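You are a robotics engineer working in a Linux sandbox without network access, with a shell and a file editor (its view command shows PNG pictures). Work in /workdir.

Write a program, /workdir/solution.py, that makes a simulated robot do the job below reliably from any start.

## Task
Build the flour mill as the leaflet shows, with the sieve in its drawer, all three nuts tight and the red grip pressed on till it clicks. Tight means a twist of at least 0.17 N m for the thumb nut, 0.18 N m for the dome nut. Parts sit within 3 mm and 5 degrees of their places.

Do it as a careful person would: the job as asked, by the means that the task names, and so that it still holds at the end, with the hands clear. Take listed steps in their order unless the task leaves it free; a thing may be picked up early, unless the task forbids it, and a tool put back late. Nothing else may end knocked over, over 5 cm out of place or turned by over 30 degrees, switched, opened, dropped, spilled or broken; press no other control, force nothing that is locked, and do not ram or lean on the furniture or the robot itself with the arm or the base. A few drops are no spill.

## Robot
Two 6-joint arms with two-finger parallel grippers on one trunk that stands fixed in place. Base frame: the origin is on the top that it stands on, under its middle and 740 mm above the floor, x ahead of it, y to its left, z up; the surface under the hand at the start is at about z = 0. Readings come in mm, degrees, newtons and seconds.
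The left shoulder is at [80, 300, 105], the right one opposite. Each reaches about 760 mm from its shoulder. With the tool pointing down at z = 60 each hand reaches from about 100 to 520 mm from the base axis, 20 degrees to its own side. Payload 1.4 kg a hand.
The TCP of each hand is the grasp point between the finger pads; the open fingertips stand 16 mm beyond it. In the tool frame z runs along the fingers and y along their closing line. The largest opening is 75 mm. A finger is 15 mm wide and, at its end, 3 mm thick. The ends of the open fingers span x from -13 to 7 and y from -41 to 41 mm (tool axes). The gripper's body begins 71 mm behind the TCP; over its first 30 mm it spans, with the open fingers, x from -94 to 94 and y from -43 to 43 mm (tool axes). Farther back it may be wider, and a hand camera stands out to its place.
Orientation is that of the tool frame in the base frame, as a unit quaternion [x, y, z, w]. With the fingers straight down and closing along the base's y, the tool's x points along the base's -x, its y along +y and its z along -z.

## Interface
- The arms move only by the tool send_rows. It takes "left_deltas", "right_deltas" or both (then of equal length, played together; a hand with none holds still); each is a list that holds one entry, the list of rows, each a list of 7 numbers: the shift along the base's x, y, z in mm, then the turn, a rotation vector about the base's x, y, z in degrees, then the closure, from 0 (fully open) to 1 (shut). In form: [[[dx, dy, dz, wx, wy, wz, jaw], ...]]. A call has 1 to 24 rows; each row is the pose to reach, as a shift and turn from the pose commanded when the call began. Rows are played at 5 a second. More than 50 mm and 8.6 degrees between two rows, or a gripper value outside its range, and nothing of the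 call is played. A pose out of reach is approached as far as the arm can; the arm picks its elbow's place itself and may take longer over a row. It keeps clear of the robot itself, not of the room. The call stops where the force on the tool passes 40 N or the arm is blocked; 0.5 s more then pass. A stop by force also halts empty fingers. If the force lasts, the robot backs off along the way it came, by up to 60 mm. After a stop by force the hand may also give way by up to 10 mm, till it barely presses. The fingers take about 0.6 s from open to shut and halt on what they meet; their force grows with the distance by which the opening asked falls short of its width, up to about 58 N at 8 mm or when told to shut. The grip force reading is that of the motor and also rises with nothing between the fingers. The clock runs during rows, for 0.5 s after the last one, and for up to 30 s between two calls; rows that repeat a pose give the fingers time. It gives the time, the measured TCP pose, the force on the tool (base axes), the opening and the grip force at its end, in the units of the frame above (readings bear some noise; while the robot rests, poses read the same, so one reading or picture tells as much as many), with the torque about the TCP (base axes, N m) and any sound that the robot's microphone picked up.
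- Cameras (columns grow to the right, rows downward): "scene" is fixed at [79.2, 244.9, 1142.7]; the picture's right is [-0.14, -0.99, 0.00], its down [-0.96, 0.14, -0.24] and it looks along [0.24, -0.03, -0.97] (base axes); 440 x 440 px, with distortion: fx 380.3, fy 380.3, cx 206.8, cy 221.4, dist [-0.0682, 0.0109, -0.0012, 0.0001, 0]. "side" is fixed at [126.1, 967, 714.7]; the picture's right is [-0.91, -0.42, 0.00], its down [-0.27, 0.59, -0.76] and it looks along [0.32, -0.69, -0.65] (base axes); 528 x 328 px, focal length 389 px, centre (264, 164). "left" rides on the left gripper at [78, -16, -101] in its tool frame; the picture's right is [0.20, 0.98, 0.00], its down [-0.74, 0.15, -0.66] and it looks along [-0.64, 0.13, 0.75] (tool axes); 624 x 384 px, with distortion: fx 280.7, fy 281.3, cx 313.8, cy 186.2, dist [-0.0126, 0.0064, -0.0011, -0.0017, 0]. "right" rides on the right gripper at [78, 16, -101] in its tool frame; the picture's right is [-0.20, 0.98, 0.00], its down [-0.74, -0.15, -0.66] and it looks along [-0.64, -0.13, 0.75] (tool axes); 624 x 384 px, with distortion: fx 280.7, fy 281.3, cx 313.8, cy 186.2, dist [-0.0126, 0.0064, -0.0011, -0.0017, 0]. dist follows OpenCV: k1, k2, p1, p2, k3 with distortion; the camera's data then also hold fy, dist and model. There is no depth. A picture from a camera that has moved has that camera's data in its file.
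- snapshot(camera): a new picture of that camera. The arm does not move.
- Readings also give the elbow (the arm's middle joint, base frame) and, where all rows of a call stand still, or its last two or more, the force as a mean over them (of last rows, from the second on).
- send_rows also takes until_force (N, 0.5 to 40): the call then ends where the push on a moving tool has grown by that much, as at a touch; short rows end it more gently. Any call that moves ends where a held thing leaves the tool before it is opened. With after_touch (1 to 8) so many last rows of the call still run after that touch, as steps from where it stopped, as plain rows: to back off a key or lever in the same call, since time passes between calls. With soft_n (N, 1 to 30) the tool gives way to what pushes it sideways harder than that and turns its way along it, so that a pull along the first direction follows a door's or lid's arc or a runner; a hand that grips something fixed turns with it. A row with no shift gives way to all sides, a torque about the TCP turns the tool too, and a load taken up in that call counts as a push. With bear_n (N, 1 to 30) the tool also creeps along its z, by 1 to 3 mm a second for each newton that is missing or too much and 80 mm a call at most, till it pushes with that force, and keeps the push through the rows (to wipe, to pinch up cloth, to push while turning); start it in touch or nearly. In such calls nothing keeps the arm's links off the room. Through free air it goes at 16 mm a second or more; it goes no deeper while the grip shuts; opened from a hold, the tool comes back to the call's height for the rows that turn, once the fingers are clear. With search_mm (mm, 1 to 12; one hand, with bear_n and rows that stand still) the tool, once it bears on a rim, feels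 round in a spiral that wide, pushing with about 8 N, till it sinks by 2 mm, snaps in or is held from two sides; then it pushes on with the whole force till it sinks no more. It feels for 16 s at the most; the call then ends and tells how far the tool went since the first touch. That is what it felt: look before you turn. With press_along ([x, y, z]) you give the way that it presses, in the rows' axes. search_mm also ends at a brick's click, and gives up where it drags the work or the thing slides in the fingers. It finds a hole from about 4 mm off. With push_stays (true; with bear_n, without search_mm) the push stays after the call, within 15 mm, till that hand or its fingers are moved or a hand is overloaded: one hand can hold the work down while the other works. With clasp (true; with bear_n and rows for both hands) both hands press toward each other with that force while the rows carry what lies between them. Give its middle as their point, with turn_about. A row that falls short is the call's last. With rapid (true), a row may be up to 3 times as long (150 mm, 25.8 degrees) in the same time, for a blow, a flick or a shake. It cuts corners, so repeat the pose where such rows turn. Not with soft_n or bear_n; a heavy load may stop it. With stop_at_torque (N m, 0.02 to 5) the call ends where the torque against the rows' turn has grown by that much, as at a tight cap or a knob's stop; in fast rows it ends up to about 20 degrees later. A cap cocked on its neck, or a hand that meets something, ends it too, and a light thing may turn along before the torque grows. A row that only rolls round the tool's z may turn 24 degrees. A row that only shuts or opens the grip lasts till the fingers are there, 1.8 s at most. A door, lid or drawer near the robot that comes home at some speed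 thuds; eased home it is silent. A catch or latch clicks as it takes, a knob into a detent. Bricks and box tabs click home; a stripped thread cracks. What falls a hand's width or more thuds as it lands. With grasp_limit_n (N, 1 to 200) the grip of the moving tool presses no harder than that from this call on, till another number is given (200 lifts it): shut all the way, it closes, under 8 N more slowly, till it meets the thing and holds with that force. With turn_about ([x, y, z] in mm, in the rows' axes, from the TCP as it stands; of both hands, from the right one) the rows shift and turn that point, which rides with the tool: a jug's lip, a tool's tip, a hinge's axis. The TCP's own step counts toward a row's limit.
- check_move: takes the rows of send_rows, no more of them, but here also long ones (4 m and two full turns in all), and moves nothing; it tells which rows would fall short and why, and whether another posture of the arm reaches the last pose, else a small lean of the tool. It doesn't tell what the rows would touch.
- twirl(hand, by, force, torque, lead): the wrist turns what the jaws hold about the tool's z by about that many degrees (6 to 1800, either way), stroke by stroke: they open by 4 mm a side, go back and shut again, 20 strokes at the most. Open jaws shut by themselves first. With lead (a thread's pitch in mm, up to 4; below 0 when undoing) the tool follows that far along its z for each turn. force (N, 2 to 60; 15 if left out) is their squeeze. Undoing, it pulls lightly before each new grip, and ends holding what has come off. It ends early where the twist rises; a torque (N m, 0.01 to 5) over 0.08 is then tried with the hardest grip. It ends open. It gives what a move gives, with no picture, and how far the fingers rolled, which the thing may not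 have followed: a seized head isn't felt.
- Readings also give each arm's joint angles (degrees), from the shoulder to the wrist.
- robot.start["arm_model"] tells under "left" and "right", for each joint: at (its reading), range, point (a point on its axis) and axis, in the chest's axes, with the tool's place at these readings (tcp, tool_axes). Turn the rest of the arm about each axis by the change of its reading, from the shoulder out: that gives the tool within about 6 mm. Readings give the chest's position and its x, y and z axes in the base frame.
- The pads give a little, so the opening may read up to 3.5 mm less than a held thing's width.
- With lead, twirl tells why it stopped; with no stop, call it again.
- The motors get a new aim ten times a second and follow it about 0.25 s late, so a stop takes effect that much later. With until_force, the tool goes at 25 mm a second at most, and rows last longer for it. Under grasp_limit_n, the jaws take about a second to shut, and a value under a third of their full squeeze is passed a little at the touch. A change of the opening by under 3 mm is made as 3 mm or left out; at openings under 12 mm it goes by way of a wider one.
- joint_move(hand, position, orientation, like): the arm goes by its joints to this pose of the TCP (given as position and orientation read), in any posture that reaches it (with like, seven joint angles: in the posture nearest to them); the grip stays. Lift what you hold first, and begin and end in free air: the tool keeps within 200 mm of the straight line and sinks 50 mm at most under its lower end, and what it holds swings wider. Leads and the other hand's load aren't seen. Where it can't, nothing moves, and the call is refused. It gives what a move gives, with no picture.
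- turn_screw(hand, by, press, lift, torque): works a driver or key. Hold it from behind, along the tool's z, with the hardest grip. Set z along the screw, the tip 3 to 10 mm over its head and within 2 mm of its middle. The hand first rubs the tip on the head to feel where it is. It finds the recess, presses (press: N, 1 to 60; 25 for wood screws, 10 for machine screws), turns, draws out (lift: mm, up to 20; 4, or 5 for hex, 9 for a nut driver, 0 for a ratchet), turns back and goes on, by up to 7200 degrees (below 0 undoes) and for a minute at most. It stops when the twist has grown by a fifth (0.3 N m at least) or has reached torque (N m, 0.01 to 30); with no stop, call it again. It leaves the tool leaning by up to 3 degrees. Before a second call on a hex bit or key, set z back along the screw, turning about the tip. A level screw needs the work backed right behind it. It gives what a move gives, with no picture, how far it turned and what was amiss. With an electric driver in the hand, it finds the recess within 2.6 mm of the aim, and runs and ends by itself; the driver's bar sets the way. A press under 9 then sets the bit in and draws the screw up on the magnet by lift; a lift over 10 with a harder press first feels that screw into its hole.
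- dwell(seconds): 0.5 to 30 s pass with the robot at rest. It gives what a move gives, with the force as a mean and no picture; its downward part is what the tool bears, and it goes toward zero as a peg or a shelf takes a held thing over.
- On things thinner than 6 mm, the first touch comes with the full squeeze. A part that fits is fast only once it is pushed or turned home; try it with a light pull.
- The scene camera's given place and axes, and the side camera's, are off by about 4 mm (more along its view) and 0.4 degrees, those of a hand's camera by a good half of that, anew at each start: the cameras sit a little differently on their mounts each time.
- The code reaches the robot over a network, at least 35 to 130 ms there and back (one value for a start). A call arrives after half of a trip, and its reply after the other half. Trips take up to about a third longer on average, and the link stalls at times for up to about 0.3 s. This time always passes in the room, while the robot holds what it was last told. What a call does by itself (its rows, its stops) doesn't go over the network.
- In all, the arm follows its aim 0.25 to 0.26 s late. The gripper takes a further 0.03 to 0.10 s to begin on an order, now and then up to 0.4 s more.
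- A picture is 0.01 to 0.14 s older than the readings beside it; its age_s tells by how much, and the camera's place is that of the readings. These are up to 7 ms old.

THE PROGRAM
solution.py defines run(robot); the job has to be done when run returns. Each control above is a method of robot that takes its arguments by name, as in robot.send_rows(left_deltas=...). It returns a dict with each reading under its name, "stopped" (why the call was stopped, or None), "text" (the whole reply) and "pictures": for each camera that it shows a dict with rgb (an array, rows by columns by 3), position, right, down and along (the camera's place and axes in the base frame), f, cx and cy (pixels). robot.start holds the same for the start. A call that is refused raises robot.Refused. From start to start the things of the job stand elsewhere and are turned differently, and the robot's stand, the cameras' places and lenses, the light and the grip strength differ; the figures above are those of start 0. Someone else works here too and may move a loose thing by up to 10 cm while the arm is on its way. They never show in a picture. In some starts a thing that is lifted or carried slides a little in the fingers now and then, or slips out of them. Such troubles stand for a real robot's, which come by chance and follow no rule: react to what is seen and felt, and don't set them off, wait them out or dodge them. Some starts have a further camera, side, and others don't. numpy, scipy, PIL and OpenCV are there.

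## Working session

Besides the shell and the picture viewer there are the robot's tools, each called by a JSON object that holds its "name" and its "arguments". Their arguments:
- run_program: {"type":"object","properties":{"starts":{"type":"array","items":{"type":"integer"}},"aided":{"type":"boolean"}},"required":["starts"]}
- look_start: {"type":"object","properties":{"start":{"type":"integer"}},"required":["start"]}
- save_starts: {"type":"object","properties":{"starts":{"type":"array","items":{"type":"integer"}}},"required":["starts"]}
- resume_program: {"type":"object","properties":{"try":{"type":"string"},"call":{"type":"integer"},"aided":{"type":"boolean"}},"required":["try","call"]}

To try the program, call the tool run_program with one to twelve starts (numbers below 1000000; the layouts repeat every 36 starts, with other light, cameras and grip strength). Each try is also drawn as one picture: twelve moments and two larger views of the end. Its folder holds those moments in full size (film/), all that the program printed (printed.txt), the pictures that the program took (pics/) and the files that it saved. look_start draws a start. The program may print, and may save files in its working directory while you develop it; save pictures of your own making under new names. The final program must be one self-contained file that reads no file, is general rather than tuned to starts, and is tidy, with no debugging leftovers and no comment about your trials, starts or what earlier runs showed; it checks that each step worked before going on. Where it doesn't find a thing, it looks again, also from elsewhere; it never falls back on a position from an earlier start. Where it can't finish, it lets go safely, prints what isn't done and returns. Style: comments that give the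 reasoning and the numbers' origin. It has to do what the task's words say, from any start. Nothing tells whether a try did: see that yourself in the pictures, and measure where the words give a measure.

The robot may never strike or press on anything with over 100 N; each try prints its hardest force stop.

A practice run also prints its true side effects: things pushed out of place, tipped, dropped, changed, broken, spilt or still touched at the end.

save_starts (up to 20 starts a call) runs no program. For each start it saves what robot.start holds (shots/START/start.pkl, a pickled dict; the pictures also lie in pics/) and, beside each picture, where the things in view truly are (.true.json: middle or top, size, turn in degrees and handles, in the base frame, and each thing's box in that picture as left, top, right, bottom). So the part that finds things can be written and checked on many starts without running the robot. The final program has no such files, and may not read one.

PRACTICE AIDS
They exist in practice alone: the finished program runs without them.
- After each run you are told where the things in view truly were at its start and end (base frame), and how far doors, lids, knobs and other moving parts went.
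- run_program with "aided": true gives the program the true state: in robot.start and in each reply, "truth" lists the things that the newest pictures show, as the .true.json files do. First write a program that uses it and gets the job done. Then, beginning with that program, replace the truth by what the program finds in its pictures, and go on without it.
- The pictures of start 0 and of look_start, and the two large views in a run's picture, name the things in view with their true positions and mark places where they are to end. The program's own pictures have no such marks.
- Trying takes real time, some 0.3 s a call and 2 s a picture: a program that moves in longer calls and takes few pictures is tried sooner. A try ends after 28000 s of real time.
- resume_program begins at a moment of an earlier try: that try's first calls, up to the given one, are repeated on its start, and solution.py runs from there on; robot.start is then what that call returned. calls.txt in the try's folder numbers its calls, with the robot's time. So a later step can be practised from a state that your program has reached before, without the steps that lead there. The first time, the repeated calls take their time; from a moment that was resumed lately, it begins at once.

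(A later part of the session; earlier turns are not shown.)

```bash
cd /workdir; cat src/p60_world.py; cat tmp/q2.py
```

```text
# ----------------------------------------------------------------------------
# The world as the program knows it, and how pictures improve that.
# ----------------------------------------------------------------------------

KIT = ["leaflet", "leaflet", "case", "drawer", "sieve", "rack", "shaft", "pillar", "pillar", "cone", "ring",
       "hopper", "bridge", "thumb nut", "thumb nut", "bush", "spacer", "crank", "dome nut", "grip"]
TALL = ("shaft", "pillar")
# How far parts that have been put in may be off their seats, in mm and degrees: the drawer may stand
# out, the bridge may jam askew, a pillar can't lean on its rod, and the crank turns freely.
PLAY = {"sieve": (1.5, 1.5, 2, 2, 2, 1), "drawer": (0.5, 5, 0.3, 0.3, 0.3, 0.5), "bridge": (0.5, 0.5, 5, 3, 4, 0.5),
        "pillar": (0.3, 0.3, 5, 0.3, 0.3, 0), "crank": (0.8, 0.8, 3, 3, 3, 7)}

# The robot's own fixed parts, as the scene camera shows them: the mast, and the arms' feet and plates.
STAND = [tube(56, 0, 0, 70, "robot"), tube(36, 0, 70, 700, "robot"),
         *(tube(42, 0, 0, 105, "robot", (60, y)) for y in (-300, 300)),
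         *(box(24, 98, y - 103, y + 103, 0, 8, "robot") for y in (-300, 300))]
WALL = box(695, 750, -800, 800, 0, 600, "room")
# Behind the left arm a counter, with things on it, begins where the table ends.
COUNTER = box(-300, 15, 0, 500, 0, 450, "room")


def pose_spread(shifts, turns, about):
    """Nudges of one sigma each, as columns, with the turns taken about a point."""
    return adjoint(pose(about)) @ np.diag([*shifts, *turns])


def rests(kind):
    """The angles at which a thing can rest on the table; the shaft is too slim to stand."""
    return [0] * (kind != "shaft") + list(dict.fromkeys(fall.lean for fall in FALLS if fall.kind == kind))


def rest_of(kind, T):
    return min([0, *rests(kind)], key=lambda lean: abs(lean - lean_of(T)))


@functools.lru_cache(maxsize=None)
def resting(kind, lean):
    """The pose of a thing on the table that is tipped about its y axis, with its middle over the origin."""
    body, T = body_of(kind), pose(axes=ry(lean))
    return shifted(T, -np.r_[carry(T, body.middle)[:2], carry(T, body.points)[:, 2].min()])


def laid(kind, T):
    """The pose in which a thing that is nearly at T rests on the table."""
    (x, y, _), lean = carry(T, body_of(kind).middle), rest_of(kind, T)
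    return upright(x, y, 0, bearing(T[:3, 2]) if lean else yaw_of(T)) @ resting(kind, lean)


def lying(kind, shift, turn, lean=0):
    """The spread, as nudges of one sigma each, of a thing that rests on the table."""
    if lean in (0, 180):
        return np.diag([shift, shift, 0.05, 0.05, 0.05, 0 if kind in ROUND else turn])
    T = resting(kind, lean)
    tip = 0.3 if kind in TALL else 3
    return adjoint(inverse(T)) @ pose_spread((shift, shift, 0.4), (0, tip, turn), carry(T, body_of(kind).middle))


def lay(thing, T, shift, turn):
    thing.put(None, laid(thing.kind, T), lying(thing.kind, shift, turn, rest_of(thing.kind, T)))


def in_rack(thing, rack, y):
    thing.put(rack, pose((0, y, RACK_FLOOR)), [0.8, 0.8, 0.5, 1, 1, 0])


def fallen(thing):
    """The angle at which a thing lies on the table, 0 if it stands or is not on the table."""
    return 0 if thing.parent else rest_of(thing.kind, thing.pose)


class World:
    def __init__(self, robot):
        self.robot, self.belief = robot, Belief()
        self.random = np.random.default_rng(0)
        self.things = [Thing(self.belief, kind) for kind in KIT]
        racked = [self.the("shaft"), *self.all("pillar")]
        for thing, (_, y) in zip(racked, RACKED):
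            in_rack(thing, self.the("rack"), y)
        self.table_end = pose((0, 415, 0))  # to the left, the table reaches past the arm's plate at least
        self.obstacles = [(Body([solid], 14.0), np.eye(4)) for solid in (*STAND[:2], *STAND[4:], WALL)]
        self.obstacles.append((Body([COUNTER], 14.0), self.table_end))
        self.arms = {side: Arm(self, side) for side in ARM_BASE}
        self.builder, self.helper = self.arms["left"], self.arms["right"]
        self.overhead = Frame(self.belief, None, Picture(robot.start["pictures"]["scene"]).reported,
                              [4, 4, 8, 0.5, 0.5, 0.5])
        self.tones, self.seen, self.heard = {}, {}, ""
        self.attempt = 0  # how often the present step has failed
        self.shunned = []  # poses of the tool at which taking a thing has failed
        self.clutter, self.field = [], None  # strange things, and the part of the table that the kit lay on

    @property
    def leeway(self):
        """By so many mm a plan may cut the usual gaps, once a step has failed with them."""
        return min(self.attempt, 3)

    def all(self, kind):
        return [thing for thing in self.things if thing.kind == kind]

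    def the(self, kind):
        return self.all(kind)[0]

    def loose(self):
        """The parts that lie on the table."""
        return [t for t in self.things if t.known and not t.parent and t.kind not in ("case", "rack", "leaflet")]

    def other(self, arm):
        return next(a for a in self.arms.values() if a is not arm)

    def holder(self, thing):
        return next((arm for arm in self.arms.values() if arm.held is thing), None)

    def call(self, name, **arguments):
        try:
            reply = getattr(self.robot, name)(**arguments)
        except self.robot.Refused as refusal:
            raise Trouble(f"{name} was refused: {refusal}") from None
        self.heard += str(reply.get("heard") or "")
        for side, arm in self.arms.items():
            if side + "_position" in reply:
                arm.note(read_pose(reply, side))
                arm.width = float(reply[side + "_gripper_width"])
                arm.force = np.array(reply.get(side + "_mean force", reply[side + "_wrist_force"]), float)
                arm.torque = np.array(reply[side + "_ft_torque"], float)
        return reply

    def hiders(self, but=None):
        """All that may stand between a camera and a thing."""
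        bodies = [(t.solids, t.pose) for t in self.things if t.known and t is not but]
        return bodies + [(hand_solids(round(arm.width, 1)), arm.pose) for arm in self.arms.values()]

    def balance(self, picture, camera, eye):
        """Cameras differ in brightness and colour cast, so colours are judged against the table's."""
        pixels = np.stack(np.meshgrid(*(np.arange(4, n, 12) for n in picture.size)), -1).reshape(-1, 2)
        rays = picture.rays(pixels) @ eye[:3, :3].T
        x, y, _ = (eye[:3, 3] - rays * (eye[2, 3] / np.minimum(rays[:, 2:], -1e-6))).T
        bare = (x > 0) & (x < 500) & (np.abs(y) < 500)
        bare[bare] = cast(self.hiders(), eye[:3, 3], rays[bare])[1] < 0
        if bare.sum() > 60 or camera not in self.tones and bare.any():
            self.tones[camera] = np.median(picture.tone[pixels[bare, 1], pixels[bare, 0]], axis=0)
        picture.table = self.tones.get(camera, np.median(picture.tone, axis=(0, 1)))

    def snapshot(self, arm=None):
        """A picture from an arm's camera, or else from the scene camera."""
        camera = arm.side if arm else "scene"
        picture = Picture(self.call("snapshot", camera=camera)["pictures"][camera])
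        if arm:
            arm.note(picture.reported @ inverse(arm.mount))  # given to more digits than the reading
        self.balance(picture, camera, (arm.eye if arm else self.overhead).pose)
        return picture

    def set_mount(self, arm, picture):
        """The fingers are at a known place in the tool's frame: they show how the camera sits."""
        link = self.belief.link(arm.tool, arm.eye)
        found = fit(picture, arm.eye.pose, hand_solids(round(arm.width, 1)), arm.pose, [],
                    link @ self.belief.cov @ link.T, self.random)
        if found and found.edge > 0.4:
            self.belief.learn(link, found.weight, found.pull)

    def doubts(self, thing):
        """What may have happened to a thing unseen, as (nudge, covariance): a slide between the fingers,
        a push on the table, or a part not being quite down."""
        if self.holder(thing):
            slide = adjoint(inverse(thing.local)) @ pose_spread((3, 0.3, 3), (0.5, 5, 0.5), (0, 0, FINGER_TIP - 4))
            along = np.diag(np.square([0, 0, 10 if thing.kind in TALL else 2, 0, 0, 0]))
            return [(np.zeros(6), slide @ slide.T + along)]
        if not thing.parent:
            spread = lying(thing.kind, 6, 12 if fallen(thing) else 5, fallen(thing))
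            return [(np.zeros(6), spread @ spread.T)]
        nudges = [np.zeros(6)]
        if thing.kind == "sieve":  # it may hang on the drawer's rim by any side, with the other on a ledge or the floor
            nudges += [np.r_[0, 0, 11, 13.5 * heading(angle)] for angle in (0, 90, 180, 270)]
            nudges += [np.array([-7, 0, 0, 0, 31, 0]) * side + (0, 0, 1.5, 0, 0, 0) for side in (-1, 1)]
        return [(nudge, np.diag(np.square(PLAY.get(thing.kind, (0.5, 0.5, 4, 2, 2, 0))))) for nudge in nudges]

    def measure(self, picture, eye, thing, wary=False):
        """Fit one thing to a picture and learn from it. True if it was seen, False if it is not
        where it should be, None if too little of it is in view. When wary, wider searches are made too."""
        link, hiders = self.belief.link(thing, eye), self.hiders(thing)
        cov = link @ self.belief.cov @ link.T

        def attempt(nudge, doubt):
            return fit(picture, eye.pose, thing.solids, nudged(thing.pose, nudge), hiders, cov + doubt, self.random)

        found, mishap = attempt(np.zeros(6), 0), None
        if found is None or found.count < 20:
            return None
        for doubt in self.doubts(thing) if wary or thing.kind == "crank" else ():
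            wide = attempt(*doubt)
            if wide and wide.good and wide.count > 0.5 * found.count and wide.score > found.score + 0.06:
                found, mishap = wide, doubt
        if mishap:
            thing.correct(mishap[0])
            self.belief.cov[thing.rows, thing.rows] += mishap[1]
        self.log_fit(picture, eye, thing, found, bool(mishap))
        if found.good:
            self.belief.learn(self.belief.link(thing, eye), found.weight, found.pull)
        undecided = found.count < 40 and thing.kind not in ROUND or found.edge > 0.55 and found.surprise < 36
        return True if found.good else None if undecided else False

    def log_fit(self, *details):
        pass

    def look(self, arm, *wanted, extra=2):
        """Take a picture with a hand's camera and measure the wanted things, after the `extra` others
        that show largest, which steady the estimate. Tells whether all the wanted ones were seen."""
        picture = self.snapshot(arm)
        eye = inverse(arm.eye.pose)
        sizes = {}
        for thing in self.things:
            body = body_of(thing.kind)
            middle = carry(eye @ thing.pose, body.middle)
            near = 0 < middle[2] < 420 and picture.inside(picture.project(middle))
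            if thing in wanted or near and thing.known and thing.kind != "leaflet":
                sizes[thing] = body.reach / norm(middle) * (1.0 if thing.solids[0].colour in TONES else 0.2)
        order = sorted(sizes, key=sizes.get, reverse=True)
        spare = [thing for thing in order if thing not in wanted][extra:]
        self.seen = {thing: self.measure(picture, arm.eye, thing, thing in wanted[:1])
                     for thing in order if thing not in spare}
        return all(self.seen[thing] for thing in wanted)
from ck import *
for run,ck,call in (('051_start35',19,805),('051_start20',19,883)):
    w=load(run,ck); a=w.helper
    d=pickle.load(open(f'/workdir/runs/{run}/raw/{call:04d}_right.pkl','rb')); d['rgb']=np.zeros((384,624,3),np.uint8)
    a.note(Picture(d).reported@inverse(a.mount))
    print(a.read[:3,3],a.pose[:3,3],[(t.known,t.place) for t in w.all('leaflet')])
    sp=Space(a); way=[a.joints.read]+sp.route(PARKED['right'],w.random)
    for q0,q1 in zip(way,way[1:]):
        print('leg',q0,q1)
        for t in np.linspace(0,1,16):
            q=q0+t*(q1-q0); print('   ',(a.base.pose@linkage(a.joints.truly(q))[0])[:3,3],a.command(q)[:3,3],round(sp.gap(q,a.width,(),60),1),why(sp,q,a.width)[:1])
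```

```bash
cd /workdir; cat src/p62_find.py src/p64_survey.py
```

```text
# ----------------------------------------------------------------------------
# Finding things. All pictures are laid over one chart of the table, where a
# thing's colour falls on the same place from every side. The best places on
# that chart are then judged by fitting the thing's edges to the pictures.
# ----------------------------------------------------------------------------

CELL = 3.0
CHART = np.stack(np.meshgrid(np.arange(-10, 700, CELL), np.arange(-880, 800, CELL), indexing="ij"), -1)

# What a thing is sought by: colours and level edges, each at the height where it shows best.
# The rack is sought with its pillars and shaft in it.
SIGNS = {
    "leaflet": (("paper", 5), ("paper", 70), ("paper", 130), ("edge", 0)),
    "case": (("brown", 74), ("green", 80), ("edge", 74)),
    "drawer": (("wood", 30), ("brown", 40), ("edge", 46)),
    "sieve": (("mesh", 6), ("edge", 19)),
    "full rack": (("black", 55), ("edge", 21), ("edge", 77)),
    "bridge": (("green", 8), ("edge", 10)),
    "crank": (("black", 8), ("edge", 10)),
    "hopper": (("green", 35), ("edge", 46)),
    "ring": (("grey", 22), ("edge", 28)),
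    "pillar": (("black", 50), ("edge", 72)),
    "cone": (("cream", 12), ("edge", 26)),
    "bush": (("white", 15), ("edge", 18)),
    "grip": (("red", 28), ("edge", 37)),
    "spacer": (("copper", 7), ("edge", 9)),
    "thumb nut": (("brass", 9), ("edge", 12)),
    "dome nut": (("mirror", 12), ("edge", 14)),
}
TWO_FOLD = ("case", "sieve", "bridge")  # from above, these look the same half a turn on
SIZES = (("leaflet", "case"), ("drawer", "sieve", "rack", "bridge", "crank", "hopper", "ring"),
         ("pillar", "cone", "bush", "grip", "spacer", "thumb nut"), ("shaft", "dome nut"))
LANDMARKS = ("leaflet", "case", "drawer", "sieve", "rack", "bridge", "hopper", "ring")


def link_solids(arm):
    """The upper arm and forearm as (solids, pose), for telling what they hide."""
    points = carry(arm.base.pose, arm.joints.points[1:4])
        axes = Rotation.align_vectors([b - a], [UP])[0].as_matrix()
        yield [tube(LINK_RADIUS + 6, 0, -30, norm(b - a) + 30, "robot")], pose(a, axes)


class View:
    """A picture that is kept, with the arms as they stood for it."""

    def __init__(self, world, arm=None):
        self.world, self.picture = world, world.snapshot(arm)
        self.eye = arm.eye if arm else world.overhead
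        self.reads = [(a, a.read) for a in world.arms.values()]
        self.settle()

    @contextlib.contextmanager
    def recalled(self):
        now = [(arm, arm.read) for arm, _ in self.reads]
        for arm, read in self.reads:
            arm.note(read)
        yield
        self.settle()
        for arm, read in now:
            arm.note(read)

    def settle(self):
        """Keep the camera's pose and the robot's shape as they are now believed to have been."""
        self.at, self.robot = self.eye.pose, [(STAND, np.eye(4))]
        for arm, _ in self.reads:
            self.robot += [(hand_solids(round(arm.width, 1)), arm.pose), *link_solids(arm)]
            if arm.eye is not self.eye:
                self.robot.append((PALM.solids, arm.pose))
        self.depth = None

    def hiders(self):
        return self.robot + [(t.solids, t.pose) for t in self.world.things if t.known]

    def weights(self, points):
        """The points' pixels, and how finely each is seen: 0 where it is hidden or out of view."""
        picture = self.picture
        if self.depth is None:
            grid = np.stack(np.meshgrid(*(np.arange(1.5, n, 4) for n in picture.size)), -1)
            depth = cast(self.hiders(), self.at[:3, 3], picture.rays(grid) @ self.at[:3, :3].T)[0]
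            self.depth = cv2.erode(np.minimum(depth, 9999).reshape(grid.shape[:2]).astype(np.float32), np.ones((2, 2)))
        rays = (points - self.at[:3, 3]).astype(np.float32)
        local = rays @ self.at[:3, :3].astype(np.float32)
        pixels, far = picture.project(local).astype(np.float32), np.sqrt(np.einsum("...i,...i", rays, rays))
        seen = (local[..., 2] > 0.55 * far) & (far < cv2.remap(self.depth, pixels / 4 - 0.375, None, cv2.INTER_NEAREST))
        return pixels, seen * np.sqrt(np.abs(rays[..., 2]) / far) * float(picture.focal[0]) / far


def chart(views, sign, height):
    """At each place at that height, the mean over the views of a colour's likeness or of the edges' grain."""
    points = np.dstack([CHART, np.full(CHART.shape[:2], height)])
    total, weights = 0.0, 0.08
    for view in views:
        pixels, weight = view.weights(points)
        if sign == "edge":
            shown = edge_grain(sample(view.picture.tone, pixels), 0.06)
            weight = cv2.erode(weight, np.ones((3, 3)))
        else:
            shown = sample(view.picture.likeness(sign, 0.7), pixels)[..., None]
        total, weights = total + weight[..., None] * shown, weights + weight[..., None]
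    return (total / weights).astype(np.float32)


def signs(kind, lean):
    if not lean:
        return SIGNS[kind]
    top = carry(resting(kind, lean), body_of(kind).points)[:, 2].max()
    return (SHAPES[kind][0].colour, 0.7 * top), ("edge", top if lean == 180 else 0.7 * top)


@functools.lru_cache(maxsize=None)
def template(kind, lean, sign, height, yaw):
    """A small chart of a sign, round the thing's middle. Colours count against it just outside it."""
    n, T = int(body_of(kind).reach / CELL) + 6, spun(yaw) @ resting(kind, lean)
    if sign == "edge":
        eye = carry(inverse(T), UP * 1e4)
        points, tangents = (np.vstack(e) for e in zip(*(s.edges(eye, 1.0) for s in SHAPES[kind] if s.drawn)))
        points, tangents = carry(T, points), tangents @ T[:3, :3].T
        band, slope = (2, 0.1) if lean in (0, 180) else (0.6 * height, 0.6)  # on its side, few edges are level
        level = (np.abs(points[:, 2] - height) < band) & (np.abs(tangents[:, 2]) < slope)
        x, y, _ = tangents[level].T
        grain = np.zeros((2 * n + 1, 2 * n + 1, 2), np.float32)
        np.add.at(grain, tuple((points[level, :2] / CELL + n).round().astype(int).T),
                  np.c_[x * x - y * y, -2 * x * y] / level.sum())
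        return cv2.GaussianBlur(grain, (0, 0), 0.6)
    grid = np.stack(np.meshgrid(*[np.arange(-n, n + 1) * CELL] * 2, indexing="ij"), -1)
    rays = unit(np.c_[grid.reshape(-1, 2), np.full(grid.size // 2, -1e4)])
    depth, _, colour = (a.reshape(grid.shape[:2]) for a in cast([(SHAPES[kind], T)], UP * 1e4, rays))
    on = (colour == sign) & (np.abs(1e4 - depth - height) < 30)
    off = cv2.dilate(on.astype(np.uint8), cv2.getStructuringElement(cv2.MORPH_ELLIPSE, (9, 9))) > 0
    off &= ~binary_fill_holes(colour == sign)
    return (on / on.sum() - off / off.sum()).astype(np.float32)[..., None]


def likely_places(views, kind, lean, count):
    """The best matches of a thing's signs on the chart, as (match, pose)."""
    body, period = body_of(kind), 180 if kind in TWO_FOLD else 360
    alike = kind in ROUND and lean in (0, 180)
    yaws = np.array([0] if alike else [-6, 0, 6] if kind == "leaflet" else range(0, period, 9))
    match = np.zeros((len(yaws), *CHART.shape[:2]), np.float32)
    for sign, height in signs(kind, lean):
        plan = cv2.split(chart(views, sign, height))
        share = 0.5 / sum((other == "edge") == (sign == "edge") for other, _ in signs(kind, lean))
        for k, yaw in enumerate(yaws):
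            for layer, pattern in zip(plan, cv2.split(template(kind, lean, sign, height, yaw))):
                match[k] += share * cv2.filter2D(layer, -1, pattern, borderType=cv2.BORDER_CONSTANT)
    for _ in range(count):
        k, i, j = np.unravel_index(match.argmax(), match.shape)
        yield float(match[k, i, j]), upright(*CHART[i, j], 0, yaws[k]) @ resting(kind, lean)
        near = np.abs(wrap(yaws - yaws[k], period)) < 50
        match[near[:, None, None] & (norm(CHART - CHART[i, j], axis=2) < 0.8 * body.reach + 6)] = -1


def ranked_views(views, kind, T):
    body = body_of(kind)
    points = carry(T, body.points[None, ::len(body.points) // 30 + 1])
    weights = {view: view.weights(points)[1].mean() for view in views}
    return sorted((view for view in views if weights[view] > 0.05), key=weights.get, reverse=True)


def judge(world, views, kind, T):
    """Fit a thing near T to the views that show it best: the evidence for it, and the fitted pose."""
    lean, camera = rest_of(kind, T), np.diag(np.square([1.5, 1.5, 1.5, 0.5, 0.5, 0]))
    spread = lying(kind, 30, 4) if kind == "leaflet" else lying(kind, 7, 15 if lean and kind not in TALL else 7, lean)
    chance = 0.3 if kind == "dome nut" else 0.4  # what a fit scores on things that it isn't meant for
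    evidence = 0.0
    for view in ranked_views(views, kind, T)[:4]:
        found = fit(view.picture, view.at, SHAPES[kind], T, view.hiders(), spread @ spread.T + camera, world.random)
        if found:
            evidence += (found.score - chance) * min(1.0, found.count / 40)
        if found and found.good:
            T, spread = laid(kind, nudged(T, found.nudge)), lying(kind, 4, 8 if lean else 2.5, lean)
        if evidence < -0.12:
            break
    return evidence, T


def opening_shows(views, T):
    """Above zero if the case's black floor shows where it would at T, and its back wall likewise.
    Edges hardly tell this pose from the one half a turn on."""
    total = 0.0
    for view, side in itertools.product(views, (-1, 1)):
        if side * carry(inverse(T), view.at[:3, 3])[1] > 80:
            points = carry(T, [[(x, 64 * side, z) for x in range(-45, 46, 6)] for z in range(14, 58, 4)])
            pixels, weights = view.weights(points)
            rays = unit(points - view.at[:3, 3]).reshape(-1, 3)
            colours = [cast([(SHAPES["case"], T @ spun(turn))], view.at[:3, 3], rays)[2] for turn in (0, 180)]
            for name in ("black", "brown"):
                likeness = sample(view.picture.likeness(name, 0), pixels) * weights
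                total += likeness.ravel() @ ((colours[0] == name) * 1.0 - (colours[1] == name))
    return total


def offers_for(world, views, kind, lean, wanted):
    """(score, pose) for the likeliest places of a kind of thing that rests at this angle."""
    offers, least = [], 0.1
    for match, T in likely_places(views, kind, lean, wanted + (4 if kind in ROUND and not lean else 7)):
        if match < least:
            break
        evidence, T = judge(world, views, kind, T)
        if kind == "case" and opening_shows(views, T) < 0:
            T = T @ spun(180)
        world.note("offer", kind, lean, round(match, 2), round(evidence, 2), T[:2, 3], round(yaw_of(T)))
        offers.append((evidence + 2 * match, T))
        if sum(score > 1.5 for score, _ in offers) >= wanted:
            least = max(least, 0.7 * match)
    return offers


def locate(world, views, things, any_way_up=False):
    """Seek these things on the table, the large ones first. Those that are found become known."""
    for thing in things:
        show(world, thing, False)
    for size in SIZES:
        for view in views:
            view.depth = None
        wanted = collections.Counter(thing.kind for thing in things if thing.kind in size)
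        offers = [(score - 0.1 * bool(lean), kind, T) for kind, count in wanted.items()
                  for lean in (rests(kind) if any_way_up else [0])
                  for score, T in offers_for(world, views, "full rack" if kind == "rack" else kind, lean, count)]
        offers.sort(key=lambda offer: 0.7 * sum(t.misses(offer[2][:3, 3]) for t in world.all(offer[1])) - offer[0])
        for score, kind, T in offers:
            thing = next((t for t in things if t.kind == kind and not t.known), None)
            body = body_of(kind)
            overlaps = any(body.gap(T, body_of(t.kind), t.pose, 0.0) < -4 or t.kind == kind
                           and norm(t.place - T[:3, 3]) < body.reach for t in world.things if t.known)
            if thing and not overlaps and score > 0.8:
                world.note("took", kind, round(score, 2), rest_of(kind, T))
                lay(thing, T, 8, 6)
                show(world, thing, True)


def show(world, thing, known):
    """Whatever rides on a thing is lost and found with it."""
    for other in world.things:
        if other is thing or other.rides_on(thing):
            other.known = known


def learn_from(world, views, things):
    """Measure the things in all views, those that show largest first: they are the hardest to mistake.
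    Tells for each in how many more views it was seen than missed."""
    def size(view, thing):
        body = body_of(thing.kind)
        points = carry(thing.pose, body.points[::len(body.points) // 30 + 1])
        local = carry(inverse(view.at), points)
        share = ((local[:, 2] > 0) & view.picture.inside(view.picture.project(local))).mean()
        return share * min(body.reach, 110) * view.picture.focal[0] / norm(local, axis=1).mean()

    def shown(view):
        return sorted(((size(view, t), n, t) for n, t in enumerate(things) if t.known), reverse=True)

    votes = collections.Counter()
    for view in sorted(views, key=lambda v: (v.eye is not world.overhead, -sum(s for s, _, _ in shown(v)))):
        with view.recalled():
            world.note("\nview", views.index(view))
            for pixels, _, thing in shown(view):
                if pixels > 6:
                    votes[thing] += {True: 1, False: -1, None: 0}[world.measure(view.picture, view.eye, thing)]
    for view in views:
        with view.recalled():
            pass
    return votes


def find_clutter(world, views):
    """Coloured things that are not of the kit, as upright drums of a cup's height."""
    def vivid(picture):
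        return np.clip(norm((picture.tone - picture.table)[..., 1:], axis=2) / 0.25 - 1, 0, 1)

    points = np.dstack([CHART, np.full(CHART.shape[:2], 6.0)])
    total, weights = 0.0, 0.04
    for view in views:
        view.depth = None
        pixels, weight = view.weights(points)
        total, weights = total + weight * sample(vivid(view.picture), pixels), weights + weight
    taken = cv2.morphologyEx((total / weights > 0.6).astype(np.uint8), cv2.MORPH_CLOSE, np.ones((3, 3)))
    room = cv2.distanceTransform(binary_fill_holes(taken).astype(np.uint8), cv2.DIST_L2, 5) * CELL
    world.clutter = []
    while room.max() > 10:
        i, j = np.unravel_index(room.argmax(), room.shape)
        T = upright(*CHART[i, j])
        gap = min((body_of(t.kind).distance(carry(inverse(t.pose), T[None, :3, 3]), 999)
                   for t in world.things if t.known and t.kind != "leaflet"), default=0)
        if 8 < gap < 200:  # farther from the kit the hands do not go down
            world.clutter.append((Body([tube(room[i, j] + 2, 0, 0, 46, "clutter")], 10.0), T))
        room[norm(CHART - CHART[i, j], axis=2) < room[i, j] + 5] = 0
# ----------------------------------------------------------------------------
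# Looking over the table.
# ----------------------------------------------------------------------------

# Azimuth and roll of the lookouts. Between them they see each place from two sides or more.
LOOKOUTS = {"right": ((65, 0), (55, -70), (0, 20), (-60, 100)),
            "left": ((-65, 0), (-45, 100), (-10, 0), (50, 0), (62, -100))}


def look_round(world, arm, lookouts):
    """Views from those of the lookouts that the arm can get to."""
    views = []
    for azimuth, roll in lookouts:
        with contextlib.suppress(Trouble):
            arm.go(lookout(azimuth, roll))
            views.append(View(world, arm))
    return views


def tour(world, turn=0):
    """Views from all lookouts, or from others that lie so many degrees aside, and from above."""
    views = []
    for side, lookouts in LOOKOUTS.items():
        arm = world.arms[side]
        views += look_round(world, arm, [(azimuth + turn, roll * (1 - abs(turn) / 40) - 2 * turn)
                                         for azimuth, roll in lookouts])
        arm.park()
    return views + [View(world)]


def rise(arm):
    """From the start pose straight up to above everything, leaning out just as far as that needs."""
    x, y, _ = arm.read[:3, 3]
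    arm.follow([solve_joints(inverse(arm.origin) @ pose((x, y, z), ry(-lean) @ FINGERS_DOWN))
                for z, lean in ((135, 2), (170, 9), (205, 16), (232, 22))] + [lookout(0, 0)])


def make_out(world, views):
    """Find all things in pictures whose cameras may be degrees off. The scene camera is off least, so
    the large things that it shows come first and set the other cameras right."""
    things = [thing for thing in world.things if thing.kind not in TALL]
    if not any(thing.known for thing in things):
        locate(world, views[-1:], [thing for thing in things if thing.kind in LANDMARKS])
    learn_from(world, views, world.things)
    locate(world, views, things)
    learn_from(world, views, world.things)


def survey(world):
    for side, arm in world.arms.items():
        world.set_mount(arm, Picture(world.robot.start["pictures"][side]))
        rise(arm)
    views = []
    for turn in (0, 20, -20):
        views += tour(world, turn)
        make_out(world, views)
        if all(thing.known for thing in world.things):
            break
    missing = [thing.kind for thing in world.things if not thing.known and thing.kind != "leaflet"]
    if missing:
        raise Trouble("not found: " + ", ".join(missing))
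    find_clutter(world, views)
    kit = np.vstack([carry(t.pose, body_of(t.kind).points)[:, :2] for t in world.things if t.kind != "leaflet"])
    world.field = ConvexHull(kit).equations
    world.table_end[1, 3] = max(world.table_end[1, 3], kit[:, 1].max() + 20)


def close_views(world, thing):
    """Views from two sides, near enough to tell which way up and which way round a thing lies."""
    body, views = body_of(thing.kind), []
    top = carry(thing.pose, body.middle) * (1, 1, 0) + UP * min(2 * body.reach, 75)
    for arm in sorted(world.arms.values(), key=lambda a: abs(norm((top - a.origin[:3, 3])[:2]) - 330)):
        for side in (-1, 1):
            for height, back, lean, turn in ((25, 0, 15, 55), (60, 0, 25, 40), (110, 0, 35, 22), (25, 60, 40, 15),
                                             (25, 110, 40, 15), (60, 170, 40, 15)):
                yaw = arm.radial(top) + side * turn
                q = arm.joints_for(leaning(top + UP * height - heading(yaw) * back, yaw, lean))
                if joint_room(q) > 2 and Space(arm, alone=True).gap(q, arm.width, arm.load()) > 12:
                    world.other(arm).park()
                    arm.go(q)
                    views.append(View(world, arm))
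                    break
        if views:
            break
    return views


def search(world, thing):
    """Look for a lost thing on the table: first round where it was, then everywhere."""
    last, rack = thing.place, world.the("rack")
    for kind, y in RACKED:
        if kind == thing.kind and not thing.known and norm(carry(inverse(rack.pose), last)[:2] - (0, y)) < 10:
            in_rack(thing, rack, y)  # it may have slid back into its hole
            thing.known = True
    arm = min(world.arms.values(), key=lambda a: norm(a.origin[:2, 3] - last[:2]))
    nearest = min(world.arms.values(), key=lambda a: norm(a.pose[:2, 3] - last[:2]))
    views = [View(world, nearest)]
    world.other(arm).park()
    azimuth = float(np.clip(arm.radial(last), -75, 75))
    for turn in (None, 0, 20):
        if turn is None:
            views += look_round(world, arm, [(azimuth - 15, 55), (azimuth + 15, -55)]) + [View(world)]
        else:
            views = views + tour(world, turn)
        if learn_from(world, views[-10:], world.things)[thing] > 1:
            if thing.misses(last) < 2:
                world.note("found", thing.kind, "where it was")
                return True
            views += close_views(world, thing)  # it shows there, yet it keeps being missed
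        locate(world, views, [thing], any_way_up=True)
        if thing.known and thing.kind in {"crank", *(fall.kind for fall in FALLS)}:
            views += close_views(world, thing)
            learn_from(world, views[-2:], [t for t in world.things if t is not thing])
            locate(world, views, [thing], any_way_up=True)
        if thing.known:
            learn_from(world, views, [thing])
            world.note("found", thing.kind, thing.place, "moved", round(norm(thing.place[:2] - last[:2])), "lean", fallen(thing))
            return True
    return False
```

```bash
cd /workdir; cat src/p70_handle.py src/p75_fetch.py
```

```text
# ----------------------------------------------------------------------------
# Taking hold of things and carrying them.
# ----------------------------------------------------------------------------

# A hold: where the fingertips go in the thing's frame, which way the fingers lean, the width between
# them, and the least, best and greatest lean. The arm reaches the top of the mill only with the hand
# leaning outward, and a part keeps the lean it was picked with; the camera would meet the table
# beyond some 40 degrees.
Hold = collections.namedtuple("Hold", "point yaws width leans")
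HOLDS = {
    # The case is turned by its green seat, with a rod passing between the fingers.
    "case": [Hold((0, 0, 75.0), (-24, -12, 0, 12, 24, 156, 168, 180, 192, 204), 69.4, (20, 20, 20))],
    # The inner finger goes into the sieve and clamps its wall to the drawer's front.
    "drawer": [Hold((0, -65.5, 34), (0, 180), 13.0, (-10, 5, 35))],
    "sieve": [Hold((x, 0, 10), (90, -90), 2.0, (0, 15, 45)) for x in (-42.5, 42.5)]
    + [Hold((0, y, 10), (0, 180), 2.0, (0, 15, 45)) for y in (-51.5, 51.5)],
    "shaft": [Hold((0, 0, 66), (0,), 11.4, (15, 25, 55))],
    "cone": [Hold((0, 0, 1.8), (0,), 35.4, (10, 35, 45))],
    "ring": [Hold((0, 0, 19), (0,), 60.0, (10, 45, 50))],
    "hopper": [Hold((0, y, 36), (0,), 3.5, (10, 30, 45)) for y in (-42.3, 42.3)],
    "pillar": [Hold((0, 0, 57), (0,), 17.0, (10, 30, 45))],
    "bridge": [Hold((0, 0, 1.8), (0, 180), 30.0, (10, 35, 40))],
    "thumb nut": [Hold((0, 0, 2.2), (0,), 24.0, (10, 30, 40))],
    "bush": [Hold((0, 0, 9), (0,), 28.0, (10, 30, 40))],
    "spacer": [Hold((0, 0, 1.8), (0,), 26.0, (10, 30, 40))],
    "crank": [Hold((0, 0, 1.8), (0, 180, -25, 25, 155, 205), 24.0, (10, 35, 40)),
              Hold((CRANK_PIN_X, 0, 12.0), range(0, 360, 30), 8.0, (10, 30, 45))],
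    "dome nut": [Hold((0, 0, 2.5), (0,), 25.0, (10, 35, 40))],
    "grip": [Hold((0, 0, 20), (0,), 31.6, (10, 35, 45))],
}
Grasp = collections.namedtuple("Grasp", "pose width cost")  # the tool's pose in the thing's frame


def leaning(point, yaw, lean):
    """The tool's pose with the fingers leaning toward `yaw` and their lowest corner at the point's
    height, set back so that the point's plumb line runs well inside their faces."""
    axes = rz(yaw) @ ry(-lean) @ FINGERS_DOWN
    back = float(np.clip(FINGER_FRONT - lean / 8, 2.8, FINGER_FRONT))
    corners = np.array([(FINGER_FRONT, 0, FINGER_TIP), (-7, 0, FINGER_TIP - 1)]) @ axes.T
    return pose(point - heading(yaw) * back - np.r_[corners[0, :2], corners[:, 2].min()], axes)


def grasps(kind, any_lean=False):
    """The grasps that may serve on the mill; a thing that is only moved aside may be taken at any lean."""
    return [Grasp(leaning(hold.point, yaw, lean), hold.width, abs(lean - hold.leans[1]) / 10)
            for hold in HOLDS[kind] for yaw in hold.yaws
            for lean in (range(-40, 61, 5) if any_lean else range(hold.leans[0], hold.leans[2] + 1, 5))]


@functools.lru_cache(maxsize=None)
def grasps_across(kind, lean, end):
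    """Grasps on a part that has fallen and rests at `lean`, with which the hand can roll it on to `end`
    and still be clear of the table."""
    T, found = resting(kind, lean), []
    for fall in (fall for fall in FALLS if (fall.kind, fall.lean) == (kind, lean)):
        x, y, z = carry(T, fall.point)
        fingers = fingers_body(round(opened(fall.width, 8)))
        for yaw, tilt in itertools.product((0, 180), range(-50, 56, 5)):
            G = inverse(T) @ leaning(np.array([x, y, max(1.8, z - 7)]), yaw, tilt)
            palm, tips = (min(carry(resting(kind, at) @ G, body.points)[:, 2].min() for at in (lean, end))
                          for body in (PALM, fingers))
            if palm > 6 and tips > 1 and all(b.gap(G, body_of(kind), np.eye(4), 2.0) > 1 for b in (PALM, fingers)):
                found.append(Grasp(G, fall.width, abs(tilt) / 20 + gap_cost(palm) / 2))
    return found


def spins(kind):
    """The turns about its axis that leave a thing looking the same."""
    return range(0, 360, 15) if kind in ROUND else (0, 180) if kind in ("bridge", "sieve") else (0,)


def spun(angle):
    return upright(0, 0, 0, angle)


def lifted(T, height):
    return shifted(T, UP * height)


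def opened(width, play):
    return min(FULL_OPENING, width + 2 * play)


def joint_cost(arm, poses):
    """0 for poses that the arm takes with ease, more near the ends of its joints, infinite beyond.
    Plans leave 3 degrees for what is learnt on the way."""
    qs = [arm.joints_for(T) for T in poses]
    room = min(joint_room(q) for q in qs)
    if room < (1 if arm.held else 3):
        return math.inf, qs
    return max(0, 12 - room) / 4 + (abs(qs[0][5]) + abs(qs[0][4])) / 90, qs


def gap_cost(gap):
    return math.inf if gap < 2.5 else max(0.0, 12 - gap) ** 2 / 20


def cheapest(choices, extra):
    """Of (cost, choice) pairs the one that is cheapest with extra(choice) added, which is slow to find."""
    best = (math.inf, None)
    for cost, choice in sorted(choices, key=lambda item: item[0]):
        if cost >= best[0]:
            break
        cost += extra(choice)
        if cost < best[0]:
            best = (cost, choice)
    return best


PICK_HEIGHTS = (0, 15, 35)


def plan_pick(space, kind, T, grasp):
    """The cost of taking a thing at T with this grasp, and the spin at which that is."""
    choices, turns = [], spins(kind) if kind in ROUND else (0,)
    opening, world = opened(grasp.width, 8), space.arm.world
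    if kind in ROUND and abs(T[2, 2]) < 0.995:  # turning about a tipped axis takes one finger toward the table
        turns = [0] + [spin for spin in (-30, -15, 15, 30)
                       if carry(T @ spun(spin) @ grasp.pose, fingers_body(round(opening)).points)[:, 2].min() > 2]
    for spin in turns:
        tool = T @ spun(spin) @ grasp.pose
        cost, qs = joint_cost(space.arm, [lifted(tool, h) for h in PICK_HEIGHTS])
        choices.append((cost + 6 * sum(norm(difference(tool, bad)) < 25 for bad in world.shunned), (spin, qs)))
    cost, choice = cheapest(choices, lambda c: gap_cost(min(space.gap(q, opening, tips=False) for q in c[1])
                                                        + world.leeway))
    return cost, choice and choice[0]


def settle(arm, goal, point, sideways, up=1.0, tries=6):
    """Bring a point of the tool to where it is at the goal pose. The joints stick and then slip by
    about a millimetre, so this takes a few pushes."""
    lag = (arm.aim - arm.read)[:3, 3]
    for attempt in range(tries):
        if norm((arm.aim - arm.read)[:3, 3] - lag) > 7:  # more than friction explains: something is in the way
            break
        miss = carry(goal, point) - carry(arm.pose, point)
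        askew = norm(difference(goal, arm.pose)[3:])
        landed = attempt > 1 and -2 < miss[2] < 0  # the fingertips may be on the table already
        if norm(miss[:2]) < sideways and (abs(miss[2]) < up or landed) and askew < 1.5:
            return True
        # Small turns are left alone: correcting them would set more joints slipping.
        arm.push(goal if askew > 1.0 else shifted(arm.pose, miss * (1.0 if attempt < 3 else 0.7)))
    return False


def reach_for(arm, thing, grasp, spin, heights):
    """Bring the open fingers down round a thing, measuring it from above and again from each of the heights."""
    def goal(height=0.0):
        return lifted(thing.pose @ spun(spin) @ grasp.pose, height)

    world = arm.world
    arm.grip(opened(grasp.width, 8))
    space, qs = Space(arm), {height: arm.joints_for(goal(height)) for height in (60, 48)}
    top = next((h for h, q in qs.items() if joint_room(q) > 3 and space.gap(q, arm.width) > 6), PICK_HEIGHTS[-1])
    arm.travel(goal(top))
    if not world.look(arm, thing):
        arm.move(goal(top - 10))
        # A thing that the search has found at the same place again is there, though it shows badly.
        if not world.look(arm, thing) and not thing.misses(thing.place):
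            raise Lost(thing)
    missed = 0
    for height in heights:
        if arm.move(goal(height), step=10, until_force=14):
            raise Trouble(f"the fingers met something over the {thing.kind}")
        world.look(arm, thing, extra=1)
        missed += world.seen[thing] is False
    if missed > 1 and not thing.parent and not thing.misses(thing.place):
        raise Lost(thing)
    settle(arm, goal(), (FINGER_FRONT, 0, FINGER_TIP), 1.2, 0.7)


def shut_on(arm, thing, grasp, spin=0):
    width = arm.grip(0)
    if abs(width - grasp.width + 1) > min(4, grasp.width * 0.6 + 1) or width < grasp.width / 2:
        arm.grip(opened(grasp.width, 8))
        raise Lost(thing, "is not between the fingers")
    thing.local = thing.local @ spun(spin)
    thing.hand_to(arm.tool)
    arm.held, arm.clasp = thing, width


def take_hold(arm, thing, grasp, spin):
    arm.world.other(arm).park()
    arm.world.shunned.append(thing.pose @ spun(spin) @ grasp.pose)
    reach_for(arm, thing, grasp, spin, (22, 3))
    shut_on(arm, thing, grasp, spin)
    arm.world.shunned.pop()
    centre_in_fingers(arm, thing, grasp)
    arm.world.look(arm, thing, extra=0)


def pick(arm, thing, grasp, spin):
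    """Take a thing up from where it stands, and see how it then hangs in the fingers."""
    take_hold(arm, thing, grasp, spin)
    arm.withdraw(30)
    for _ in range(3):
        thing.loosen([0.3, 0.3, 0.3, 1.0, 1.0, 0.5])
        arm.world.look(arm, thing, extra=0)
        if thing.place[2] > 25:
            return
        arm.withdraw(36 - thing.place[2])


def centre_in_fingers(arm, thing, grasp):
    """Shutting moves the thing to the middle between the fingers and squares it to their faces."""
    belief = thing.belief
    to_thing = adjoint(inverse(thing.local))
    free = to_thing @ np.diag([0.3, 4.0, 0.3, 3.0, 0.5, 3.0])
    belief.cov[thing.rows, thing.rows] += free @ free.T
    link = adjoint(thing.local) @ belief.link(thing, arm.tool)
    miss = difference(inverse(thing.local @ grasp.pose), np.eye(4))
    weight = np.diag(np.array([0, 1 / 0.3, 0, 1 / 0.6, 0, 0 if thing.kind in ROUND else 1 / 0.8]) ** 2)
    if thing.kind in ROUND:  # only its axis is squared, which leans in the tool's frame
        about = np.r_[0, 0, 0, np.cross(thing.local[:3, 2], (0, 1, 0))]
        weight[3, 3] = 0
        weight += np.outer(about, about) / 0.6 ** 2
    belief.learn(link, weight, weight @ miss)


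def put_down(arm, thing, T):
    """Set the held thing down at T. If that is somewhat tilted, it settles as the fingers open."""
    world = arm.world

    def goal(height):
        return lifted(T @ inverse(thing.local), height)

    arm.travel(goal(30))
    world.look(arm, thing)
    arm.move(goal(4), step=8)
    arm.push(goal(0), step=3)
    arm.glide(lifted(arm.aim, -5), 3)
    left, unrest = thing.pose, abs(lean_of(T) - rest_of(thing.kind, T))
    arm.release(7)
    lay(thing, left, 2 + unrest / 8, 3 + unrest / 4)
    arm.withdraw(45)
    if not world.look(arm, thing):
        raise Lost(thing, "does not stand where it was put")
# ----------------------------------------------------------------------------
# Getting a part into a hand, by way of a free spot if need be.
# ----------------------------------------------------------------------------

ELBOW_ROOM = Body([tube(85, 0, 0, 60, "room")], 12.0)


def best_pick(space, kind, T, choices):
    """Of (cost, grasp, ...) choices the cheapest for taking a thing at T: its cost, spin and the choice."""
    found = {}

    def extra(n):
        cost, found[n] = plan_pick(space, kind, T, choices[n][1])
        return cost

    cost, n = cheapest([(choice[0], n) for n, choice in enumerate(choices)], extra)
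    return (cost, None, None) if n is None else (cost, found[n], choices[n])


def reach_cost(arm, kind, T, grasp):
    """What the joints alone say of a grasp on a thing at T, with a round thing facing the arm."""
    poses = [T @ grasp.pose]
    if kind in ROUND and T[2, 2] > 0.995:
        poses = [upright(*T[:3, 3], arm.radial(T[:3, 3]) + turn) @ grasp.pose for turn in (0, 100, -100, 180)]
    costs = (joint_cost(arm, [at, lifted(at, PICK_HEIGHTS[-1])])[0] for at in poses)
    return next((cost for cost in costs if cost < math.inf), math.inf)


def free_spots(world, thing, reserved, lean):
    """(cost, pose), best first, for places where the thing, tipped by that angle, would be well clear
    of all else. They lie where the kit lay, so they are on the table for sure."""
    body, spots = body_of(thing.kind), []
    space = Space(world.builder, [thing], reserved, alone=True)
    for x, y in itertools.product(range(130, 510, 20), range(-400, 620, 20)):
        far = [norm((x, y) - arm.origin[:2, 3]) for arm in (world.builder, world.helper)]
        if min(far) < 185 or far[0] > 570:
            continue
        for yaw in (0,) if thing.kind in ROUND and not lean else range(0, 360, 30):
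            T = upright(x, y, 0, yaw) @ resting(thing.kind, lean)
            if (carry(T, body.points[::5])[:, :2] @ world.field[:, :2].T + world.field[:, 2]).max() < 5:
                gap = space.gap_of(body, T, 45.0)
                if gap < -body.reach / 3:
                    break
                if gap > 12:
                    spots.append(((45 - gap) / 8 + abs(far[0] - 330) / 100, T))
    return sorted(spots, key=lambda spot: spot[0])


def best_spot(world, thing, carriers, wanted, reserved, lean):
    """Where to put a thing, and by which of the (cost, arm, grasp, ...) carriers, so that the building
    arm can then take it by one of the wanted grasps. Failing that, any spot is a step on the way."""
    kind, builder, choices = thing.kind, world.builder, []
    spaces = {arm: Space(arm, [thing], alone=True) for arm in world.arms.values()}
    for cost, T in free_spots(world, thing, reserved, lean):
        carrying = sorted((c[0] + reach_cost(c[1], kind, T, c[2]), n) for n, c in enumerate(carriers))
        if carrying[0][0] < math.inf:
            taking = min([40] + [g.cost + reach_cost(builder, kind, T, g) for g in wanted]) if wanted else 0
            choices += [(cost + more + taking, cost, T, carriers[n]) for more, n in carrying[:3] if more < math.inf]
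        if sum(choice[0] < 30 for choice in choices) > 300:
            break
    best = (math.inf, None, None)
    for n, (least, cost, T, carrier) in enumerate(sorted(choices, key=lambda choice: choice[0])[:400]):
        if best[0] < least + n / 10:  # the longer the search, the more it settles for
            break
        putting, spin = plan_pick(spaces[carrier[1]], kind, T, carrier[2])
        cost += carrier[0] + putting
        if cost < best[0] and wanted:
            cost += min(40, best_pick(spaces[builder], kind, T, [(g.cost, g) for g in wanted])[0])
        if cost < best[0]:
            best = (cost, T @ spun(spin), carrier)
    if best[1] is None:
        raise Trouble(f"no free spot for the {kind}")
    world.note("spot", kind, best[2][1].side, best[1][:2, 3], round(bearing(best[1][:3, 1]) - 90), round(best[0], 1), "lean", lean)
    return best[1:]


def carriers_of(world, thing, end, without=()):
    """Some different ways to take a thing up and have it end at that angle, as (cost, arm, grasp, spin)."""
    kind, carriers = thing.kind, []
    tiers = [grasps_across(kind, fallen(thing), end)] if fallen(thing) else [grasps(kind), grasps(kind, any_lean=True)]
    for tier, arm in itertools.product(tiers, world.arms.values()):
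        space = Space(arm, [thing, *without], alone=True)
        choices = [(g.cost / 2, g) for g in tier]
        for _ in range(0 if tier is not tiers[0] and any(carrier[0] < 5 for carrier in carriers) else 4):
            cost, spin, choice = best_pick(space, kind, thing.pose, choices)
            if choice is None:
                break
            carriers.append((cost + 2 * (arm is not world.builder), arm, choice[1], spin))
            choices = [c for c in choices if norm(difference(c[1].pose, choice[1].pose)) > 12]
    return carriers


def easy_grasps(thing):
    return [grasp for grasp in grasps(thing.kind) if grasp.cost < 0.6 and not fallen(thing)]


def relay(world, thing, wanted, reserved=(), patience=2):
    """Move a thing to a free spot, with either arm. If its neighbours hem it in, they go first."""
    lean = fallen(thing)
    carriers = carriers_of(world, thing, lean)
    near = sorted((t for t in world.loose() if t is not thing),
                  key=lambda t: body_of(t.kind).gap(t.pose, body_of(thing.kind), thing.pose, 150.0))[:4]
    if not carriers and patience and near and carriers_of(world, thing, lean, near):
        neighbour = next((t for t in near if carriers_of(world, thing, lean, [t])), near[0])
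        relay(world, neighbour, easy_grasps(neighbour), [*reserved, (ELBOW_ROOM, thing.pose)], patience - 1)
        return relay(world, thing, wanted, reserved, patience - 1)
    if not carriers:
        raise Lost(thing, "seems to lie where neither hand gets at it")
    T, (_, arm, grasp, spin) = best_spot(world, thing, carriers, wanted, reserved, lean)
    pick(arm, thing, grasp, spin)
    return put_down(arm, thing, T)


def safe_tips(kind):
    """A round part that is let go within three quarters of the angle at which it would topple comes to stand."""
    topples = math.degrees(math.atan2(SHAPES[kind][0].profile[1, 0], body_of(kind).middle[2]))
    return range(0, math.ceil(min(0.75 * topples, min(rests(kind)[1:]) / 2)), 8)


def roll_over(world, thing):
    """Bring a part that has fallen a step nearer to standing. Near the table the hand can tip by 80
    degrees in all, so a part that is upside down goes onto its side first."""
    kind, lean = thing.kind, fallen(thing)
    ends = safe_tips(kind) if lean < 180 else (rests(kind)[1], 100, 108)
    for end in ends:
        carriers = carriers_of(world, thing, end)
        if carriers:
            T, (_, arm, grasp, spin) = best_spot(world, thing, carriers, [], (), end)
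            pick(arm, thing, grasp, spin)
            return put_down(arm, thing, T)
    # No hand gets at it from the side that it takes to roll it, so it is first laid another way round.
    return relay(world, thing, [grasp._replace(cost=grasp.cost + end / 8) for end in ends
                                for grasp in grasps_across(kind, lean, end)])


def grasp_of(arm):
    """The grasp that an arm truly has on what it holds."""
    return Grasp(inverse(arm.held.local), arm.clasp, 0)


def set_aside(arm):
    """Put the held thing on the table: standing if the grasp lets it, else lying."""
    thing, grasp = arm.held, grasp_of(arm)
    tips = safe_tips(thing.kind) if thing.kind in ROUND and thing.kind != "shaft" else ()
    for lean in [*(tip * side for tip in tips for side in (1, -1)), *rests(thing.kind), 0]:
        tool = resting(thing.kind, lean) @ grasp.pose
        if carry(tool, PALM.points)[:, 2].min() > 6 and tool[2, 2] < 0:
            return put_down(arm, thing, best_spot(arm.world, thing, [(0, arm, grasp)], [], (), lean)[0])
    raise Trouble(f"the {thing.kind} can't be put down as it is held")


def ways_to_take(world, thing, plan):
    """The cheapest way to take a thing by a grasp that also serves at its goal, as (cost, arm, spin,
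    grasp), and the grasps that would serve the building arm. plan(space, grasp) tells that cost."""
    ways, wanted, usable = [], [], grasps(thing.kind)
    if fallen(thing):  # only a long part leaves the hand room to take it straight from lying to its place
        usable = grasps_across(thing.kind, fallen(thing), 0) if thing.kind in TALL else []
    for arm in (world.builder, world.helper):
        space = Space(arm, [thing], alone=True)
        choices = [(g.cost + plan(space, g), g) for g in usable]
        cost, spin, choice = best_pick(space, thing.kind, thing.pose, choices)
        ways.append((cost + 2 * (arm is not world.builder), arm, spin, choice and choice[1]))
        if arm is world.builder:
            wanted = [g._replace(cost=cost) for cost, g in sorted(choices, key=lambda c: c[0])[:8] if cost < math.inf]
    return min(ways, key=lambda way: way[0]), wanted


def fetch(world, thing, plan):
    """Get a thing into a hand, by a grasp that also serves at its goal. Returns that arm."""
    arm = world.holder(thing)
    if arm and world.attempt % 3 == 2 and thing.kind not in TALL:  # the fault may lie in how it is held
        with contextlib.suppress(Trouble):
            set_aside(arm)
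    if arm and arm.held and plan(Space(arm, [thing]), grasp_of(arm)) < math.inf:
        return arm
    if arm and arm.held:
        set_aside(arm)
    moves = 0
    for _ in range(7):
        (cost, arm, spin, grasp), wanted = ways_to_take(world, thing, plan)
        world.note("way", thing.kind, round(cost, 1), arm.side, grasp and round(180 - lean_of(grasp.pose)), [round(g.cost, 1) for g in wanted[:1]])
        # A grasp that is very cramped where the thing lies is worse than moving the thing once.
        if cost < (wanted[0].cost + 12 if wanted and not moves else math.inf):
            pick(arm, thing, grasp, spin)
            return arm
        if wanted and moves < 3:
            relay(world, thing, wanted)
            moves += 1
        elif fallen(thing) and thing.kind != "shaft":
            roll_over(world, thing)
        else:
            break
    raise Trouble(f"no grasp takes the {thing.kind} to its place")
```

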